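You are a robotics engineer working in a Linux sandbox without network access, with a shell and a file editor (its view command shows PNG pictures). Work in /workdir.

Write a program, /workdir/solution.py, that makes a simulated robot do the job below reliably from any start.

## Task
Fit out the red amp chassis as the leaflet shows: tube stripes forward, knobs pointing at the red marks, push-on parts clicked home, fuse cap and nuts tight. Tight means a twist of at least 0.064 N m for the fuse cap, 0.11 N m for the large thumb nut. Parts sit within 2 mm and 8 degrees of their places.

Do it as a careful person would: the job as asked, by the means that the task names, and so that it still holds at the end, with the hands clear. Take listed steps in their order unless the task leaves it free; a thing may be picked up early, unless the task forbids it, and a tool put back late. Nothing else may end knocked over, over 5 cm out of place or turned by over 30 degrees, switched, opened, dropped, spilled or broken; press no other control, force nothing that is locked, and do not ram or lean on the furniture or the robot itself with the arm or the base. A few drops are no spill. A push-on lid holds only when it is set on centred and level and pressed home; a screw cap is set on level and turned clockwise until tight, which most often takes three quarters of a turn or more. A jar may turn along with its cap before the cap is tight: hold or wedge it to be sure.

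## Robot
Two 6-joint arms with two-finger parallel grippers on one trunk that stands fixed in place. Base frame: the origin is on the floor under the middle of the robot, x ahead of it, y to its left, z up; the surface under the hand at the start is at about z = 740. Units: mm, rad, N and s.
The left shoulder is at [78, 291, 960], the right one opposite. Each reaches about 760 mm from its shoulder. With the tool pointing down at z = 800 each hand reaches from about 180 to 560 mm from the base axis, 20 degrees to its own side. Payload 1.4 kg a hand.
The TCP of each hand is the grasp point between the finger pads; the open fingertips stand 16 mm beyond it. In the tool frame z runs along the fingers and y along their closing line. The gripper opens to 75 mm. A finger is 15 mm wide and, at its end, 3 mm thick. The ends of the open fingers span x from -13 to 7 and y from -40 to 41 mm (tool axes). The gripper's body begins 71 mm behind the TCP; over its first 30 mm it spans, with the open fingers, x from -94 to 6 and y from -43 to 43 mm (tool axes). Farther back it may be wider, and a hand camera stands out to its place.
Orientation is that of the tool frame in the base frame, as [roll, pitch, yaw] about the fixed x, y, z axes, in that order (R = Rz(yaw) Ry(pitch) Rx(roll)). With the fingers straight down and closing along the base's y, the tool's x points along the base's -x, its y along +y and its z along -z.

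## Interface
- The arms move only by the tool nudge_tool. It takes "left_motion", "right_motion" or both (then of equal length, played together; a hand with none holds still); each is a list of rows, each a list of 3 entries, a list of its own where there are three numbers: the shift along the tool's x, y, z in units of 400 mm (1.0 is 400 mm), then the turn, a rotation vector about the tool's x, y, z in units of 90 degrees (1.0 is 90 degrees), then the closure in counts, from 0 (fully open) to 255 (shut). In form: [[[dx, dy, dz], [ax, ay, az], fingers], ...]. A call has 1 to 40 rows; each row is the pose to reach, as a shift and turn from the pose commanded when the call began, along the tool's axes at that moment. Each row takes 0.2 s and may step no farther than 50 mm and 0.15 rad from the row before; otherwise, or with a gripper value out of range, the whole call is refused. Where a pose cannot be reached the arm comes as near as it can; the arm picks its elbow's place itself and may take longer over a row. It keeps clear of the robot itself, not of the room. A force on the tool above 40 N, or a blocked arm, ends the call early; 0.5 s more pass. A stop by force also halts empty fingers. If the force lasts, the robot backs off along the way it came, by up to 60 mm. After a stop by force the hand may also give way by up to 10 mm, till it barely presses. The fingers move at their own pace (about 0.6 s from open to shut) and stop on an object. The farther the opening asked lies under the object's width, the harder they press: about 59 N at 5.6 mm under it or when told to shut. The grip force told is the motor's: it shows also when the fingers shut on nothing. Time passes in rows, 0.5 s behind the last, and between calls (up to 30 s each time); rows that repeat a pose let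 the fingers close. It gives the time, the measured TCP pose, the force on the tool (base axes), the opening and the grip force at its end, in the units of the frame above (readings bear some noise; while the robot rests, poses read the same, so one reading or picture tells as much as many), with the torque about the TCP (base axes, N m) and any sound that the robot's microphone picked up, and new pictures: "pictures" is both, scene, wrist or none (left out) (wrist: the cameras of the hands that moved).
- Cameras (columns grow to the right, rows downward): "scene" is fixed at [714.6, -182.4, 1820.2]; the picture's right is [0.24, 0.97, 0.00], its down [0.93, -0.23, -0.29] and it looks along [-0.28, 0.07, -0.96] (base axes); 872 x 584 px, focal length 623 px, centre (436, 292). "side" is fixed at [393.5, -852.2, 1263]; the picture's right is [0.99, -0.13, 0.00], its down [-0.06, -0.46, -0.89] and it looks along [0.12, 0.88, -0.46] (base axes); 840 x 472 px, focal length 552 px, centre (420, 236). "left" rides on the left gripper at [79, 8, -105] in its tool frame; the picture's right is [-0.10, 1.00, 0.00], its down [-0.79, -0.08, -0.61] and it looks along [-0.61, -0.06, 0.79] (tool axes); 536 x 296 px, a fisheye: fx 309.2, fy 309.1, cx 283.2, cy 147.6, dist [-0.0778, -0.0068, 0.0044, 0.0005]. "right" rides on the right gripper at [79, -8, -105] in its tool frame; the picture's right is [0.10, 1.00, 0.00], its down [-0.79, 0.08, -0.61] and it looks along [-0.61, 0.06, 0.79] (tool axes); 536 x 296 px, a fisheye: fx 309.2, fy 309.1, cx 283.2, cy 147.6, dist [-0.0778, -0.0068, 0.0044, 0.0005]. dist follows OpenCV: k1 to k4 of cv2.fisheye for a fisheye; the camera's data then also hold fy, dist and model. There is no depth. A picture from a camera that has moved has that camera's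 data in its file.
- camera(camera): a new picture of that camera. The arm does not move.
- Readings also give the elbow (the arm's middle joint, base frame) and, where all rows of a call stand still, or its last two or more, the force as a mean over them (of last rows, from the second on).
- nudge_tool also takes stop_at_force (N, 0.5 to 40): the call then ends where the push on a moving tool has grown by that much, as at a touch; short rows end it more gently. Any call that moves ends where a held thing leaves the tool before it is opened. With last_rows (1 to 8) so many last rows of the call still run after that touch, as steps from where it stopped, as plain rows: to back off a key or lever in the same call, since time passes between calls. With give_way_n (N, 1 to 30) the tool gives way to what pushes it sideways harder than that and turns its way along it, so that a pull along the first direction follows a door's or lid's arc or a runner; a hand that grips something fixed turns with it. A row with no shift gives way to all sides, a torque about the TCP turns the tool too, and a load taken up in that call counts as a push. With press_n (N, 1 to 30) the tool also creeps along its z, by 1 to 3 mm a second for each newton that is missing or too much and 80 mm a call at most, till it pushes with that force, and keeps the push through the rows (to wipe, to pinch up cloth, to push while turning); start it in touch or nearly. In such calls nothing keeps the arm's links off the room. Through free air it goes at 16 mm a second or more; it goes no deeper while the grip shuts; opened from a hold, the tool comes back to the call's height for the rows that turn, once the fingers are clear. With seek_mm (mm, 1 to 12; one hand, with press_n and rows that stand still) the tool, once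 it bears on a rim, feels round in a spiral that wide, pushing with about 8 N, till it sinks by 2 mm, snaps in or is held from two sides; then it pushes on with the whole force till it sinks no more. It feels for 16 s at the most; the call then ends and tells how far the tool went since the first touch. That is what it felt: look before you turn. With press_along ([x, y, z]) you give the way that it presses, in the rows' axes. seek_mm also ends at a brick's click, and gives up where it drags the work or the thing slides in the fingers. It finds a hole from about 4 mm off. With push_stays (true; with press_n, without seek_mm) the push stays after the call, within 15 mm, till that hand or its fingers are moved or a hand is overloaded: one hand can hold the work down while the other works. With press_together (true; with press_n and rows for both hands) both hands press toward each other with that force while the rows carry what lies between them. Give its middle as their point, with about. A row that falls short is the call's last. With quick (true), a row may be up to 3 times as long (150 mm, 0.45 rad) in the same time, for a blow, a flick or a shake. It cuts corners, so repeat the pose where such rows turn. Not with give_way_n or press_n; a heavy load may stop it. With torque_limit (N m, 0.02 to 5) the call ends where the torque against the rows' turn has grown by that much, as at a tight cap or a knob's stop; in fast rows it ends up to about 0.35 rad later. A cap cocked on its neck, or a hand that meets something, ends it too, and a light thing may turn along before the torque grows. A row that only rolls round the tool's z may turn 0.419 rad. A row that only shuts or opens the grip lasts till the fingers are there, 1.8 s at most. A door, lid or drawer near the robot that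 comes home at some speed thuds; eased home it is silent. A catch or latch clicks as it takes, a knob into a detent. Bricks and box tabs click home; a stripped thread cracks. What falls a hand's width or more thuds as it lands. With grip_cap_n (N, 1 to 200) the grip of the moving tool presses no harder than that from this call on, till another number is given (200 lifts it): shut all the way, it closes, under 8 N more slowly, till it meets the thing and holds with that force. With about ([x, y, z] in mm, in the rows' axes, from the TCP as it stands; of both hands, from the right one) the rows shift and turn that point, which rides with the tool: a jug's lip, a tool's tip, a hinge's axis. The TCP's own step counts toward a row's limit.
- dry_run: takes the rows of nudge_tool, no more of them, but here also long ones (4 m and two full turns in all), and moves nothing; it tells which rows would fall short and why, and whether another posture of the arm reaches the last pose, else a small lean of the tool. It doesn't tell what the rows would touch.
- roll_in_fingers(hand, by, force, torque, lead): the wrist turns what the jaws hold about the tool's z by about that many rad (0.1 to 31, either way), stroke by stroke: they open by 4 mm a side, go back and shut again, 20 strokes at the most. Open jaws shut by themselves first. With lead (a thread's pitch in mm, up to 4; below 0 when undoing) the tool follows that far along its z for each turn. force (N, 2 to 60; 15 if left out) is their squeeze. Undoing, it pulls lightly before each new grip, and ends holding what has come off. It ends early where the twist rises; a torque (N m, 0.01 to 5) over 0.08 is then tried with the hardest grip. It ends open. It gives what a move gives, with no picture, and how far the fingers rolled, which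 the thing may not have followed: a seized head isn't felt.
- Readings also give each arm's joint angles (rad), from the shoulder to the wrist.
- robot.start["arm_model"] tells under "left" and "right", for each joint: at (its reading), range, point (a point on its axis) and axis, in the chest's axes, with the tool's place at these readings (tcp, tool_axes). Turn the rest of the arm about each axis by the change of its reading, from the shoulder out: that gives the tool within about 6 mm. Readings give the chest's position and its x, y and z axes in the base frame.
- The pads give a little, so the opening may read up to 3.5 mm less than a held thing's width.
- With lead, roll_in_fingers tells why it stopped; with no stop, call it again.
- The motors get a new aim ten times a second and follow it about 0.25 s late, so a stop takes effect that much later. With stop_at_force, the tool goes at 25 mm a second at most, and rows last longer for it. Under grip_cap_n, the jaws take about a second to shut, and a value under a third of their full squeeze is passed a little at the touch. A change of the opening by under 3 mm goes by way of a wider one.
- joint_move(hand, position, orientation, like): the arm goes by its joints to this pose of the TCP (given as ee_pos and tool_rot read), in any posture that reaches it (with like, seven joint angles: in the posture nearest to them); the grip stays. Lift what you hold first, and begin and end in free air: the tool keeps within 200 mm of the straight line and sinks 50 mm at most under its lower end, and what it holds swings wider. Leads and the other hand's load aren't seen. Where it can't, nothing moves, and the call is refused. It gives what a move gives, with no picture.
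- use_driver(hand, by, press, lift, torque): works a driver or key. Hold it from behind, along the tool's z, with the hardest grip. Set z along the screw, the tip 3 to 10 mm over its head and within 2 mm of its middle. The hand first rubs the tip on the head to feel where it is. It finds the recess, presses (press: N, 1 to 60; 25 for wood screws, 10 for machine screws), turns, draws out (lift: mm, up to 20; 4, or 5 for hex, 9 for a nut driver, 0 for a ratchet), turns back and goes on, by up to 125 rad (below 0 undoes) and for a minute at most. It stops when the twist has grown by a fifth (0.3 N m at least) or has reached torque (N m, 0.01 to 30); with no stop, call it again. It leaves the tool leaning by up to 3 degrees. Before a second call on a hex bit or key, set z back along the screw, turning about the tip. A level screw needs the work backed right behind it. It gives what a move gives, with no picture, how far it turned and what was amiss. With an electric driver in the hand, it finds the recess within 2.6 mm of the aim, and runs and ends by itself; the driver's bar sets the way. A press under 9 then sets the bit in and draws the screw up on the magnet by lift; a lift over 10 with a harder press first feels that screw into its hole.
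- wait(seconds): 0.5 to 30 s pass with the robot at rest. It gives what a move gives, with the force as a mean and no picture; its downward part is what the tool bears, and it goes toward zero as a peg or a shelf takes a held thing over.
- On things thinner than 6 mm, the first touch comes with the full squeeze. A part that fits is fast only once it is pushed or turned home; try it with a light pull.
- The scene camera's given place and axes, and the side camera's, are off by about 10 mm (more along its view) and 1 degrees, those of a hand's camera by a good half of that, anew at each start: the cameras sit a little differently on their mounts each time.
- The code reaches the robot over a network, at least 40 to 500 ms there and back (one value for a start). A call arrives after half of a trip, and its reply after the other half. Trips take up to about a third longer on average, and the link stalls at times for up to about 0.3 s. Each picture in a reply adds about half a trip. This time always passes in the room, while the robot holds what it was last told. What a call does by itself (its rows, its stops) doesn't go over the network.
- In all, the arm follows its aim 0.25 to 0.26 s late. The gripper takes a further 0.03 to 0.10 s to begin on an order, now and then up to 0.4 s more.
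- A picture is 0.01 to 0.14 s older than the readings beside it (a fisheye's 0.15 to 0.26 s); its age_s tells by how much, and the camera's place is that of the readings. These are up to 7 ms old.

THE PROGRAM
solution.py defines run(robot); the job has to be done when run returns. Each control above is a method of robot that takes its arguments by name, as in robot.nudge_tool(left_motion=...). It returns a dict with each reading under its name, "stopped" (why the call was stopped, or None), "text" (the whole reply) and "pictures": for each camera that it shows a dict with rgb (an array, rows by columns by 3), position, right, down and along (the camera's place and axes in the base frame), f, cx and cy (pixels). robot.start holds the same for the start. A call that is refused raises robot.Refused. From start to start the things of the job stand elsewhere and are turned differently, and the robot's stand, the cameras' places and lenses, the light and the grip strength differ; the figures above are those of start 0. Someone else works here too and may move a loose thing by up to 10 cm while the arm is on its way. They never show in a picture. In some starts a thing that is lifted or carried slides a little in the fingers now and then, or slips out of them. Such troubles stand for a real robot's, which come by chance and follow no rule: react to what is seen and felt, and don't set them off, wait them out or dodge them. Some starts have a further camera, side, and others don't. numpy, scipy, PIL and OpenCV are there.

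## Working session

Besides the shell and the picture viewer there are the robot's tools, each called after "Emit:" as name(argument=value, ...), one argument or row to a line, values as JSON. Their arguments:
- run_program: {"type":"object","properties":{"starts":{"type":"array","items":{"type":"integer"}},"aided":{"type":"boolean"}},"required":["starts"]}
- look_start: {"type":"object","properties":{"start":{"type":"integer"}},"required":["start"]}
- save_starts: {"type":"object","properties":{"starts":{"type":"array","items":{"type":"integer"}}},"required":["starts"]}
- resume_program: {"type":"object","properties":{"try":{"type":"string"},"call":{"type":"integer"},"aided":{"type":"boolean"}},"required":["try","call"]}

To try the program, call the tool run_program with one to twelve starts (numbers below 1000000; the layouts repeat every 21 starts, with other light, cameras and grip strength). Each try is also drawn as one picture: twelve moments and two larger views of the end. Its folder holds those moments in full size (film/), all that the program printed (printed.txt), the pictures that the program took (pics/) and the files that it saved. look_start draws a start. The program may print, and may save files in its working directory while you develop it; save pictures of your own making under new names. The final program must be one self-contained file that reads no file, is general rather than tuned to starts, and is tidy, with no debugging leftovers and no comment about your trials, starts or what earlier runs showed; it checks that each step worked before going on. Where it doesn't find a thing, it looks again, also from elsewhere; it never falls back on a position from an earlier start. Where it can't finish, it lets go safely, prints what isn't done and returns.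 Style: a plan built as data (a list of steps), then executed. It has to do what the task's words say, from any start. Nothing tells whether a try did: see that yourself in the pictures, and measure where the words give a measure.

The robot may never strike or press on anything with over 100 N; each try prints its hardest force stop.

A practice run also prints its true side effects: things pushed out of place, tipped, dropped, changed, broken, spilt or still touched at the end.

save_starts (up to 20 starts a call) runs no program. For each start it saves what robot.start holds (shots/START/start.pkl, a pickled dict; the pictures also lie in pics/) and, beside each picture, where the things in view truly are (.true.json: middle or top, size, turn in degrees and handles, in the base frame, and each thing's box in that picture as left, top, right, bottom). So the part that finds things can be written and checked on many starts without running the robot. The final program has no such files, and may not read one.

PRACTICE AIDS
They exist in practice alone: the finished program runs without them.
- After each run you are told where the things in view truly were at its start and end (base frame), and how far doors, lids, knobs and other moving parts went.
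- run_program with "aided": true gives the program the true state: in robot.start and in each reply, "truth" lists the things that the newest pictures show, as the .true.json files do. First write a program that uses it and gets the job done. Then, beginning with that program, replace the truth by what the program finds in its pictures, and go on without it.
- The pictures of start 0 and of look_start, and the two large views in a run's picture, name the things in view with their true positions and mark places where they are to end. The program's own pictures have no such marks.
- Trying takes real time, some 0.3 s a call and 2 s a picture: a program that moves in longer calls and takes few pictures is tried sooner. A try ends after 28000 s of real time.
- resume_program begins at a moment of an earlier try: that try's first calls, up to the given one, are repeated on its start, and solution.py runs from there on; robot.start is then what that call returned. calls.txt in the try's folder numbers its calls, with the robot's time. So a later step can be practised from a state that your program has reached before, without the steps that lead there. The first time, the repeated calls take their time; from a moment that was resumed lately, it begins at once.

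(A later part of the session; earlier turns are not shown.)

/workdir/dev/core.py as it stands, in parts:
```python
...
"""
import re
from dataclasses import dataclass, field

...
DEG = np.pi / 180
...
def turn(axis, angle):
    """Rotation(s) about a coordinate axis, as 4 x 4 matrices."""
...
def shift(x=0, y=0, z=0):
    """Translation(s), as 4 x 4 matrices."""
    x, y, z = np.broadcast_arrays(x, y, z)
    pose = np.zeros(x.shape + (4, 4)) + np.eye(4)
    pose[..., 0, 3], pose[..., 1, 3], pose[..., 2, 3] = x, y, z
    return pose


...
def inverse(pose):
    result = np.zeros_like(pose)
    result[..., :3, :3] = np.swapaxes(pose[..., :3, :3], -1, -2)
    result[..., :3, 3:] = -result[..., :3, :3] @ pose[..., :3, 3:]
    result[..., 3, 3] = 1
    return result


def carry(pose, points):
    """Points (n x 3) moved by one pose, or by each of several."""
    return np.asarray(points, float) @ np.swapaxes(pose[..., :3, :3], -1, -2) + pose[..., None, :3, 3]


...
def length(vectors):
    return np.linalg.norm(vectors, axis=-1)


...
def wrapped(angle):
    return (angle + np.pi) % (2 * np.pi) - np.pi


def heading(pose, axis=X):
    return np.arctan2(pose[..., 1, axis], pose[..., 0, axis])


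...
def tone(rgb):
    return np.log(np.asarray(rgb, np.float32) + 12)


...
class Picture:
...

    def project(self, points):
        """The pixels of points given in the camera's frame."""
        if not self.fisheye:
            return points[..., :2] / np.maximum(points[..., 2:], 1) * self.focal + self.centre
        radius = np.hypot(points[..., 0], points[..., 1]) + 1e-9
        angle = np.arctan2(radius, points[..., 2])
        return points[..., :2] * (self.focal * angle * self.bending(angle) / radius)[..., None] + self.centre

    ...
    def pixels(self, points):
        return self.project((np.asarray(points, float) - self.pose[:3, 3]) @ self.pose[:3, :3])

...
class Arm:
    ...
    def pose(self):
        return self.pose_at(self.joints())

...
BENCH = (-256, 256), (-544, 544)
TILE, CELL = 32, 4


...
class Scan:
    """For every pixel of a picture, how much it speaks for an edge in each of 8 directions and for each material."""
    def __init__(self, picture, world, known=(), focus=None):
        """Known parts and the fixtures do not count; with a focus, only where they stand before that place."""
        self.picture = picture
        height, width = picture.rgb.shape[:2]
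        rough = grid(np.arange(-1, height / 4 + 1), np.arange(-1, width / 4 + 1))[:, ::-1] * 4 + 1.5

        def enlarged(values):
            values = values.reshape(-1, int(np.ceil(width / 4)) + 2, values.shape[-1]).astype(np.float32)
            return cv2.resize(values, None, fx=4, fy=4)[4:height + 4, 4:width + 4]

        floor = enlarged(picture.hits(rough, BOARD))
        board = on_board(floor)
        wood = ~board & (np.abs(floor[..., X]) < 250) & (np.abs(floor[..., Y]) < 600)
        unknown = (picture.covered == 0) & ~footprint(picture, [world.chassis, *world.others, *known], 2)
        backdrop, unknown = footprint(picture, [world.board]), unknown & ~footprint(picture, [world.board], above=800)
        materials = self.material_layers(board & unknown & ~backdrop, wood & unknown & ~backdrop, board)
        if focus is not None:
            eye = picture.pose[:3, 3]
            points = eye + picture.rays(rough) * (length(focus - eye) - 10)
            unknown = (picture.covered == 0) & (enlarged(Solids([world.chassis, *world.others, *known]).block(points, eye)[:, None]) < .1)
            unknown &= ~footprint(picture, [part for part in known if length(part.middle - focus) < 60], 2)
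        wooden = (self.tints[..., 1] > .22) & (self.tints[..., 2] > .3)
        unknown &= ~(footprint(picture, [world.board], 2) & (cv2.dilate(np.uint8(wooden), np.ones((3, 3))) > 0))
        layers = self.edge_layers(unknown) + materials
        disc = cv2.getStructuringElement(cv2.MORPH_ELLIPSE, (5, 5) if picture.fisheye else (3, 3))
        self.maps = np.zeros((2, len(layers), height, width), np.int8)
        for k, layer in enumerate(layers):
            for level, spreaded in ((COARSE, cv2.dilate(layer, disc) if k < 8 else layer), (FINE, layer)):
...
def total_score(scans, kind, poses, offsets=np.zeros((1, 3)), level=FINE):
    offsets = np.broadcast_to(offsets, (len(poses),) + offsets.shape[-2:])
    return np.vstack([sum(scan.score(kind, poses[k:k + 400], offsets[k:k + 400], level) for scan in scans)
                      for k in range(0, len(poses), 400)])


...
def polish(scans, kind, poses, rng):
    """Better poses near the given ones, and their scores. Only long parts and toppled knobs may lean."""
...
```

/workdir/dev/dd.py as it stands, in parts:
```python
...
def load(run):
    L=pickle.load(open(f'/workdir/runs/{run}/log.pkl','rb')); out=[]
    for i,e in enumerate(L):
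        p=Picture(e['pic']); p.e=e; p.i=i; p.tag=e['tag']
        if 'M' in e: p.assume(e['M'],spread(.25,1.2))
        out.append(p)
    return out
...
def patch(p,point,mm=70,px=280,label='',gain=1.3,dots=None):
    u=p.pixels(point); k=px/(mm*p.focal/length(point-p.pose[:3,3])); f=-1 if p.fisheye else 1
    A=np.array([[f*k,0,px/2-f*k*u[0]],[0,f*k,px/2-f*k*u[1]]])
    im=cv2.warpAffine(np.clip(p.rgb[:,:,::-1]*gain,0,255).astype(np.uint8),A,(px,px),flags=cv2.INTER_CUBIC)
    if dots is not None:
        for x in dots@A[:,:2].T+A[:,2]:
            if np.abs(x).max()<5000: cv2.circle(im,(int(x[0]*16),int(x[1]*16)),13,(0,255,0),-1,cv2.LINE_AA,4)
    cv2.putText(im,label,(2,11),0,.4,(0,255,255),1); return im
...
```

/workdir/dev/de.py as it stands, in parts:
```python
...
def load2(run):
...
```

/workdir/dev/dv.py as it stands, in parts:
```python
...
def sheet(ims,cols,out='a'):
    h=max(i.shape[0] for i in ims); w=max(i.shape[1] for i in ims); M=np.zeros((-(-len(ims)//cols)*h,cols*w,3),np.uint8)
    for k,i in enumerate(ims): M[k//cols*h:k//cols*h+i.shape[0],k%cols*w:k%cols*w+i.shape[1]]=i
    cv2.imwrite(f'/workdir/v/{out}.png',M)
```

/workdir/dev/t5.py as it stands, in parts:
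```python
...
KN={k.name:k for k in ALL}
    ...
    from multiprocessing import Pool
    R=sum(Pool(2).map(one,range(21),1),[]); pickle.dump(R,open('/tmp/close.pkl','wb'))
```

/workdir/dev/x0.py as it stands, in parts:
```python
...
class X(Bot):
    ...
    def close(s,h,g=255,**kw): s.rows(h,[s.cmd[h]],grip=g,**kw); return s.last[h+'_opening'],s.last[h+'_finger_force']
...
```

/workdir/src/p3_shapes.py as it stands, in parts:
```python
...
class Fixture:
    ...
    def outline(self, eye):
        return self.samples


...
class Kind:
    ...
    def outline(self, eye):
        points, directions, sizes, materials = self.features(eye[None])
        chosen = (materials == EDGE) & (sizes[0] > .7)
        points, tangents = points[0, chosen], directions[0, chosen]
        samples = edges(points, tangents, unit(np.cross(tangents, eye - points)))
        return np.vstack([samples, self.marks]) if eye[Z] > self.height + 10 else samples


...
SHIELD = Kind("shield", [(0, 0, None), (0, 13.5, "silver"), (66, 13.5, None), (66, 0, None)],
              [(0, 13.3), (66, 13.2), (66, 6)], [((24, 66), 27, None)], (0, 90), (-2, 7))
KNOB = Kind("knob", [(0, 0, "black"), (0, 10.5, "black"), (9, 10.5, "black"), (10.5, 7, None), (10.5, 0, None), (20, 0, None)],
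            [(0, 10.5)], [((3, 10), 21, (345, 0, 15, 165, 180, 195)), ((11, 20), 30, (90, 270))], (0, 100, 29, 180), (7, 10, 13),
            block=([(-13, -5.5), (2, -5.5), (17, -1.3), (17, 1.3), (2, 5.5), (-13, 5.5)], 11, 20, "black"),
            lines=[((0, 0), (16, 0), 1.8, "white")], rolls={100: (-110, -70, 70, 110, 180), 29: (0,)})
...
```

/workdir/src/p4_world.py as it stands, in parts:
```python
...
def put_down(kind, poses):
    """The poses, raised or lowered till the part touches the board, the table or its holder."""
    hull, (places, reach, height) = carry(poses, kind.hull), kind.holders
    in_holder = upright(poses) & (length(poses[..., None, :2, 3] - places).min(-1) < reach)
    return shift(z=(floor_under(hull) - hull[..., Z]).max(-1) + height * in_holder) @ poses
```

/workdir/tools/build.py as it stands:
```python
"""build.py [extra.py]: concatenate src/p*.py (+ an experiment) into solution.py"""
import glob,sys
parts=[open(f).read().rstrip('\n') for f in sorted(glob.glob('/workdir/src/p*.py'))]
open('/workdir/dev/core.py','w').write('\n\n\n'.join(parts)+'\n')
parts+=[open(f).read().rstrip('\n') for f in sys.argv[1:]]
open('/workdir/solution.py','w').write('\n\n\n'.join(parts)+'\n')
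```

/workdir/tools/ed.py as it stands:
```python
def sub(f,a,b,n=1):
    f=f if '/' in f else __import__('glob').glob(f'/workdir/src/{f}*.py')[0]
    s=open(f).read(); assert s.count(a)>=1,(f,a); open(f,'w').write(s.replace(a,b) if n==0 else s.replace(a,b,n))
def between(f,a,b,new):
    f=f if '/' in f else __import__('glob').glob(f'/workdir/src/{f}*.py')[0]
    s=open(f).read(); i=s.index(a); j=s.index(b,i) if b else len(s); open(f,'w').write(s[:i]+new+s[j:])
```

View /workdir/v/a.png

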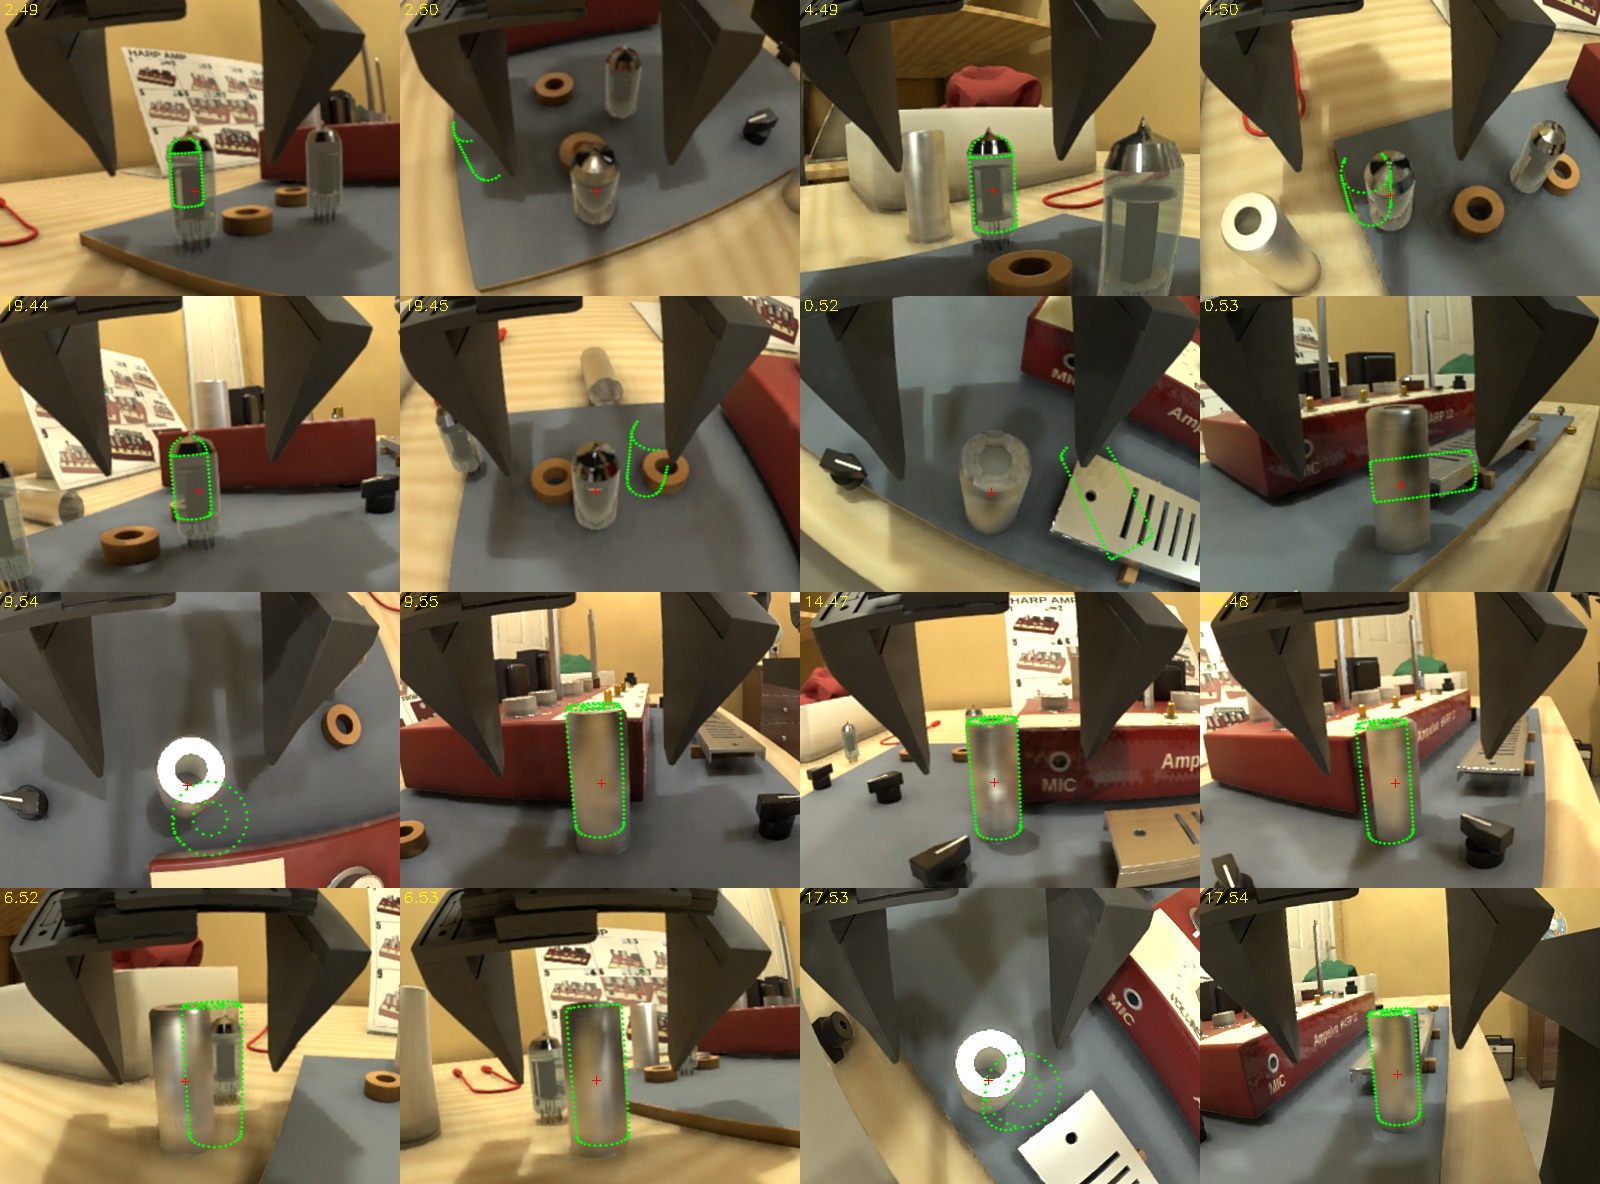

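```bash
cd /workdir/dev; cat > t12.py <<'E'
from t5 import *
R=pickle.load(open('/tmp/close.pkl','rb'))
for a in sys.argv[1:]:
    n,i=map(int,a.split('.')); w,P=load2(n); r=next(r for r in R if r[0]==n and r[3] and r[3]['i'][0]==i); k=KN[r[1]]; t=r[4]; c=np.array(t['centre'])-w.c
    S=[Scan(p,w,[],c) for p in P if p.i in r[3]['i'][:2]]; T=put_down(k,shift(*c)@turn(Z,(t['yaw']+90)*DEG)@shift(*-k.middle-(2*(k is KNOB),0,0))); T=polish(S,k,T[None],np.random.default_rng(0))[0][0]
    def parts(pose):
        o=[]
        for s in S:
            m=s.maps.copy(); a=total_score([s],k,pose[None])[0,0]; s.maps[:,8:]=0; e=total_score([s],k,pose[None])[0,0]; s.maps=m; o.append('e%.0f m%.0f'%(e,a-e))
        return o
    print(a,k.name,'true',parts(T),'found',parts(r[3]['pose']))
E
python3 t12.py 2.49 4.49 19.44 0.52 9.54 14.47 6.52 17.53 3.49 12.49 20.44 3.52 7.52 10.49 10.23 0.54 13.56 15.56 0.36 1.36 5.58 14.54
```

```text
2.49 preamp tube true ['e2 m14', 'e-0 m6'] found ['e10 m23', 'e-3 m-3']
4.49 preamp tube true ['e6 m21', 'e9 m4'] found ['e7 m22', 'e-4 m2']
19.44 preamp tube true ['e-0 m9', 'e5 m1'] found ['e9 m17', 'e-4 m-3']
0.52 shield true ['e11 m2', 'e-2 m13'] found ['e-7 m7', 'e-7 m19']
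9.54 shield true ['e8 m0', 'e19 m37'] found ['e-5 m0', 'e-0 m59']
14.47 shield true ['e0 m6', 'e20 m33'] found ['e14 m6', 'e-11 m37']
6.52 shield true ['e4 m14', 'e8 m21'] found ['e2 m14', 'e-11 m21']
17.53 shield true ['e-9 m0', 'e-5 m14'] found ['e-8 m0', 'e12 m34']
3.49 preamp tube true ['e4 m0', 'e-4 m-1'] found ['e-4 m-7', 'e5 m1']
12.49 preamp tube true ['e7 m8', 'e4 m19'] found ['e-2 m6', 'e6 m20']
20.44 preamp tube true ['e8 m1', 'e6 m12'] found ['e-6 m2', 'e1 m15']
3.52 shield true ['e9 m-2', 'e7 m18'] found ['e-9 m-7', 'e3 m25']
7.52 shield true ['e-1 m2', 'e5 m18'] found ['e-8 m-7', 'e4 m17']
10.49 shield true ['e-7 m9', 'e17 m10'] found ['e-12 m3', 'e9 m10']
10.23 power tube true ['e17 m35', 'e-5 m0'] found ['e2 m28', 'e-7 m0']
0.54 knob true ['e7 m6', 'e-6 m8'] found ['e-4 m5', 'e-6 m12']
13.56 knob true ['e-4 m10', 'e5 m10'] found ['e-3 m15', 'e-6 m7']
15.56 knob true ['e6 m9', 'e-1 m8'] found ['e-5 m9', 'e-4 m11']
0.36 thumb nut true ['e-0 m-1', 'e10 m7'] found ['e7 m3', 'e4 m7']
1.36 thumb nut true ['e15 m8', 'e5 m8'] found ['e4 m9', 'e8 m9']
5.58 knob true ['e-4 m2', 'e11 m10'] found ['e-6 m3', 'e10 m10']
14.54 knob true ['e-3 m5', 'e10 m0'] found ['e11 m7', 'e-6 m-2']
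```

```bash
cd /workdir; PYTHONPATH=tools python3 - <<'E'
from ed import *
sub('p2','''    def project(self, points):''','''    def shrunk(self, factor):
        size = np.round(self.size * factor / 4).astype(int) * 4
        factor = size[0] / self.size[0]
        small = copy.copy(self)
        small.rgb, small.covered = (cv2.resize(image, None, fx=factor, fy=factor, interpolation=cv2.INTER_AREA)
                                    for image in (self.rgb, self.covered))
        small.focal, small.centre, small.size = self.focal * factor, (self.centre + .5) * factor - .5, np.array(small.rgb.shape[1::-1])
        small.sharp = cv2.GaussianBlur(tone(small.rgb), (0, 0), .5)
        return small

    def project(self, points):''')
sub('p2','''        size = np.round(self.size * factor / 4).astype(int) * 4
        factor = size[0] / self.size[0]
''','')
sub('p1','import re\n','import copy\nimport re\n')
sub('p7','''        self.picture = picture
''','''        if focus is not None:
            picture = picture.shrunk(min(1, SCALE * length(focus - picture.pose[:3, 3]) / picture.focal))
        self.picture = picture
''')
sub('p7','TILE, CELL = 32, 4','TILE, CELL = 32, 4\nSCALE = float(__import__("os").environ.get("SC",1.1))')
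E
cat > dev/t6.py <<'E'
from t5 import *
R=pickle.load(open('/tmp/close.pkl','rb')); tot=0
for name,k in KN.items():
    X_=[r for r in R if r[1]==name and r[3]]
    if not X_: continue
    ok=[r for r in X_ if length(r[3]['d'])<4]; D=np.array([r[3]['d'] for r in ok]); miss=[r[0] for r in R if r[1]==name and not r[3]]
    print('==',name,len(X_),'missed',miss,'score',np.percentile([r[2] for r in X_],[0,10,50]).round(),'d',D.mean(0).round(1),D.std(0).round(1),'fit',np.percentile([sum(g for _,g in r[3]['fits'])/(1+sum(c for c,_ in r[3]['fits'])) for r in X_],[0,10,50]),'t%.1f'%np.mean([r[3]['time'] for r in X_]))
    s=b_=''; tot+=len(miss)
    for n,_,sc,e,t in X_:
        pose=e['pose']; tilt=np.arccos(pose[2,2].clip(-1,1))/DEG; dy=wrapped(heading(pose)-(t['yaw']+90)*DEG)/DEG
        if length(e["d"])>3.5 or abs(tilt-t['tilt'])>6 or (k is KNOB and t['tilt']<3 and abs(dy)>6): tot+=1; b_+=f" {n}.{e['i'][0]}:s{sc:.0f},d{length(e['d']):.0f}"+(f",t{tilt:.0f}/{t['tilt']}" if abs(tilt-t['tilt'])>6 else '')+(f",y{dy:.0f}" if k is KNOB else '')
        if e['odds'] is not None:
            o=e['odds'].sum(0); b=o.argmax()
            if k is SHIELD: s+=f" {n}:{o.round()}" if t['tilt']>3 or o[0]<o[1]+4 else ''
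            elif t['tilt']<3: s+=f" {o[b]:.0f}/{wrapped((dy+3*b)*DEG)/DEG:.0f}"+(f"({n}.{e['i'][0]})" if o[b]>1 and abs(wrapped((dy+3*b)*DEG))>.12 else '')
            else: s+=f" L{o[b]:.0f}"
    if b_: print('   BAD',b_)
    if s and len(sys.argv)>1: print('  marks',s)
print('total',tot)
E
python3 tools/build.py; cd dev; for s in 1.1 .8; do SC=$s python3 t5.py; python3 t6.py | cut -c1-420; done
```

```text
== preamp tube 40 missed [] score [ 8. 11. 15.] d [ 0.2 -0.   0.5] [0.4 0.5 0.4] fit [0.37 0.5  0.64] t0.5
   BAD  1.44:s10,d2,t98/90 11.44:s12,d6,t99/90
== shield 40 missed [] score [ 7. 18. 26.] d [ 0.2  0.  -0. ] [0.4 0.7 0.3] fit [0.28 0.52 0.62] t0.5
   BAD  7.47:s7,d30,t103/90 19.52:s17,d67,t77/0
== power tube 43 missed [] score [13. 22. 43.] d [ 0.7 -0.1  0.1] [0.9 0.8 1. ] fit [0.36 0.43 0.53] t0.8
   BAD  5.26:s28,d4,t86/92 10.26:s13,d14 12.26:s16,d6,t84/93 13.23:s30,d7 14.23:s20,d22 17.26:s19,d6,t77/92 17.38:s28,d3,t84/92
== rectifier 21 missed [] score [15. 26. 39.] d [ 0.1 -0.4 -0.1] [1.  0.8 1.4] fit [0.41 0.43 0.59] t0.7
   BAD  1.29:s39,d4 11.29:s15,d3,t98/87 16.29:s53,d5
== knob 57 missed [2, 11] score [ 4.  8. 18.] d [ 0.8 -0.5  0.1] [1.  1.1 0.3] fit [0.33 0.45 0.6 ] t0.6
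   BAD  0.54:s9,d4,y2 4.54:s8,d62,t90/0,y-55 9.58:s24,d77,y-6 11.54:s5,d3,y-6 12.58:s10,d4,y-1 13.54:s22,d3,t99/110,y-147 13.58:s21,d62,y176 14.54:s8,d1,y-156 17.62:s19,d1,t96/110,y146 18.58:s8,d8,t111/0,y43
== jewel 15 missed [4, 7, 9, 10, 12] score [4. 5. 7.] d [0.5 0.  0.7] [0.7 0.4 0.3] fit [0.46 0.48 0.56] t0.6
   BAD  16.32:s6,d67,t134/0
== fuse cap 20 missed [] score [10. 15. 22.] d [0.5 0.4 1. ] [0.5 0.4 0.2] fit [0.47 0.68 0.78] t0.5
== thumb nut 21 missed [] score [ 8. 14. 18.] d [0.6 0.4 1. ] [0.8 0.7 0.5] fit [0.53 0.63 0.85] t0.5
   BAD  1.36:s22,d3,t37/0 2.36:s15,d3,t36/0 6.36:s16,d66 11.36:s14,d2,t180/0
== guard 21 missed [] score [23. 31. 57.] d [0.6 0.2 1.1] [0.5 0.8 0.3] fit [0.46 0.54 0.81] t0.9
   BAD  2.21:s56,d5 4.21:s64,d5 9.19:s29,d11 13.21:s48,d13 19.21:s40,d4
== fuse 15 missed [1, 2, 5, 6, 11, 15] score [4. 4. 5.] d [ 0.4 -0.   0.4] [0.2 0.3 0.2] fit [0.64 0.66 0.72] t0.5
total 47
== preamp tube 40 missed [] score [ 6.  7. 10.] d [0.1 0.  0.4] [0.4 0.4 0.4] fit [0.44 0.52 0.64] t0.4
   BAD  3.44:s14,d2,t62/69 11.44:s10,d4
== shield 40 missed [] score [ 4. 11. 17.] d [ 0.2 -0.   0. ] [0.4 0.6 0.3] fit [0.18 0.53 0.63] t0.4
   BAD  7.47:s4,d42 19.52:s11,d71,t81/0
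== power tube 43 missed [] score [ 9. 13. 23.] d [ 0.6 -0.2  0.2] [1.  0.9 1.1] fit [0.36 0.44 0.53] t0.5
   BAD  5.26:s13,d3,t84/92 10.26:s9,d14 12.26:s12,d37 13.23:s24,d16 14.23:s13,d22 17.26:s15,d3,t84/92 17.38:s17,d4
== rectifier 21 missed [] score [13. 17. 21.] d [-0.  -0.3 -0.3] [1.  0.9 1.2] fit [0.39 0.47 0.59] t0.5
   BAD  1.29:s26,d4 10.29:s31,d4 13.29:s17,d5 16.29:s33,d4
== knob 57 missed [2, 11] score [ 3.  5. 11.] d [ 0.8 -0.4  0.1] [1.  1.1 0.3] fit [0.27 0.44 0.6 ] t0.5
   BAD  4.54:s5,d58,y124 9.58:s13,d77,y-7 11.54:s4,d1,t108/0,y-18 12.58:s6,d4,y2 13.54:s14,d3,t103/110,y-145 13.58:s12,d63,y178 14.54:s5,d5,y2 17.62:s8,d1,t93/110,y142 18.58:s5,d7,t105/0,y120
== jewel 15 missed [4, 7, 9, 10, 14] score [3. 3. 5.] d [ 0.4 -0.3  0.8] [0.6 0.7 0.2] fit [0.4  0.45 0.53] t0.4
   BAD  16.32:s5,d69,t89/0
== fuse cap 20 missed [] score [ 8.  9. 17.] d [0.3 0.3 1. ] [0.3 0.3 0.2] fit [0.49 0.72 0.79] t0.3
== thumb nut 21 missed [] score [ 6.  8. 12.] d [0.2 0.4 0.9] [0.6 0.8 0.6] fit [0.43 0.49 0.76] t0.3
   BAD  1.36:s13,d3,t35/0 2.36:s12,d5 6.36:s12,d66 7.36:s8,d3,t35/0 10.36:s15,d1,t180/0 19.36:s6,d6,t88/0 20.36:s13,d1,t180/0
== guard 21 missed [] score [21. 28. 40.] d [0.5 0.3 1.1] [0.3 0.8 0.2] fit [0.36 0.47 0.75] t0.7
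   BAD  2.21:s45,d5 4.21:s48,d5 6.21:s39,d11 9.19:s21,d20 13.21:s40,d11 16.21:s37,d6 19.21:s29,d4 20.21:s28,d7
== fuse 2 missed [0, 1, 2, 3, 4, 5, 6, 7, 8, 9, 10, 11, 12, 13, 14, 15, 17, 19, 20] score [3. 3. 3.] d [0.3 0.1 0.5] [0.1 0.1 0. ] fit [0.66 0.67 0.71] t0.3
total 66
```

```bash
cd /workdir/dev; python3 t5.py; cat > o11.py <<'E'
from t5 import *
R=pickle.load(open('/tmp/close.pkl','rb')); ims=[]
for a in sys.argv[1:]:
    n,i=a.split('.'); n=int(n); w,P=load2(n)
    if i.isdigit(): r=next(r for r in R if r[0]==n and r[3] and r[3]['i'][0]==int(i)); Q=[p for p in P if p.i in r[3]['i'][:2]]
    else: r=next(r for r in R if r[0]==n and not r[3] and r[1].startswith(i)); Q=[p for p in P if p.tag=='close '+r[1] and length(p.e['target']+w.c-r[4]['centre'])<25]
    k=KN[r[1]]; c=np.array(r[4]['centre'])-w.c
    for p in Q[:2]:
        dots=r[3] and p.pixels(carry(r[3]['pose'],k.outline(carry(inverse(r[3]['pose']),[p.pose[:3,3]])[0])[:,:3]))
        ims.append(patch(p,c,max(k.extent*1.5,55),260,f"{n}.{p.i} t{r[4]['tilt']}",1.5,dots))
sheet(ims,6)
E
rm -f ../v/a.png; python3 o11.py 10.26 13.23 14.23 12.26 17.26 7.47 19.52 0.54 4.54 12.58 14.54 18.58 2.knob 11.knob 13.54
```

```text
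(no output)
```

View /workdir/v/a.png

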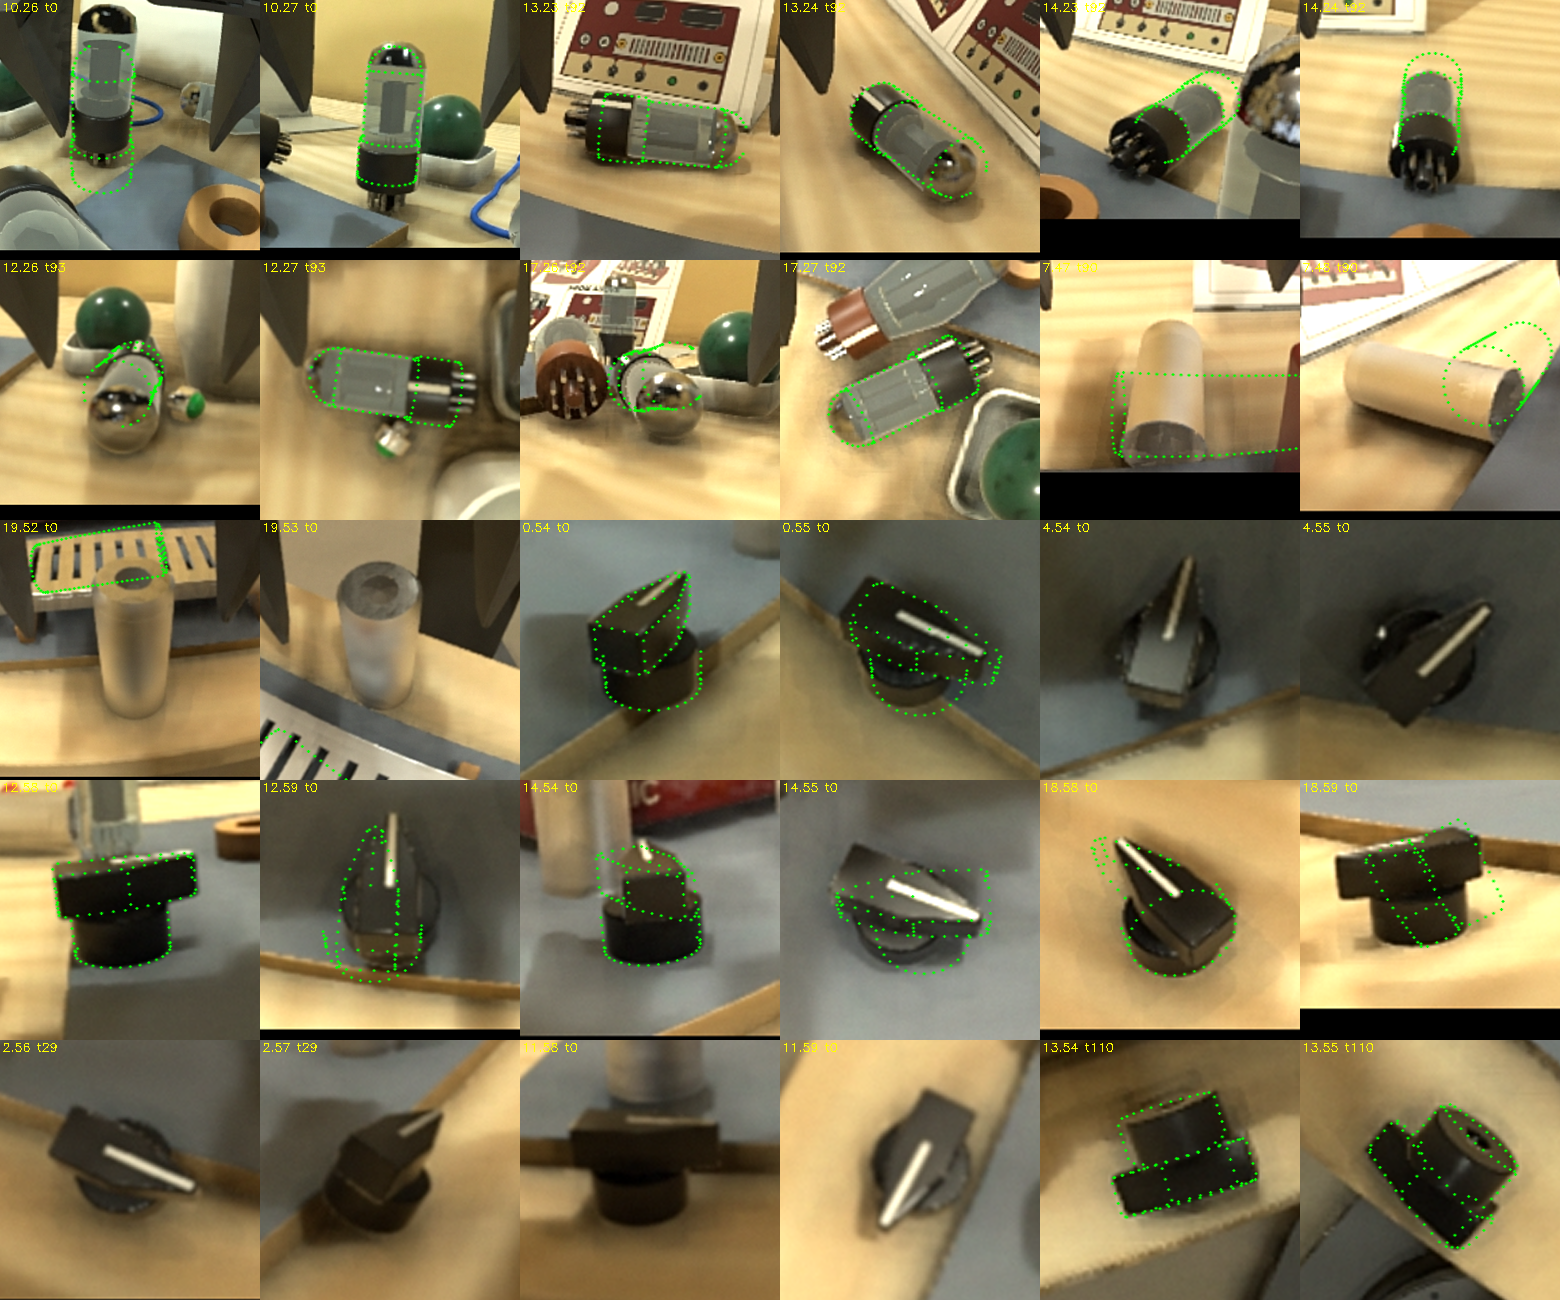

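```bash
cd /workdir/dev; rm -f ../v/a.png; python3 o11.py 4.jewel 7.jewel 9.jewel 10.jewel 12.jewel 16.32 0.32 2.32 6.32 1.36 2.36 11.36 2.21 9.19 13.21
```

```text
(no output)
```

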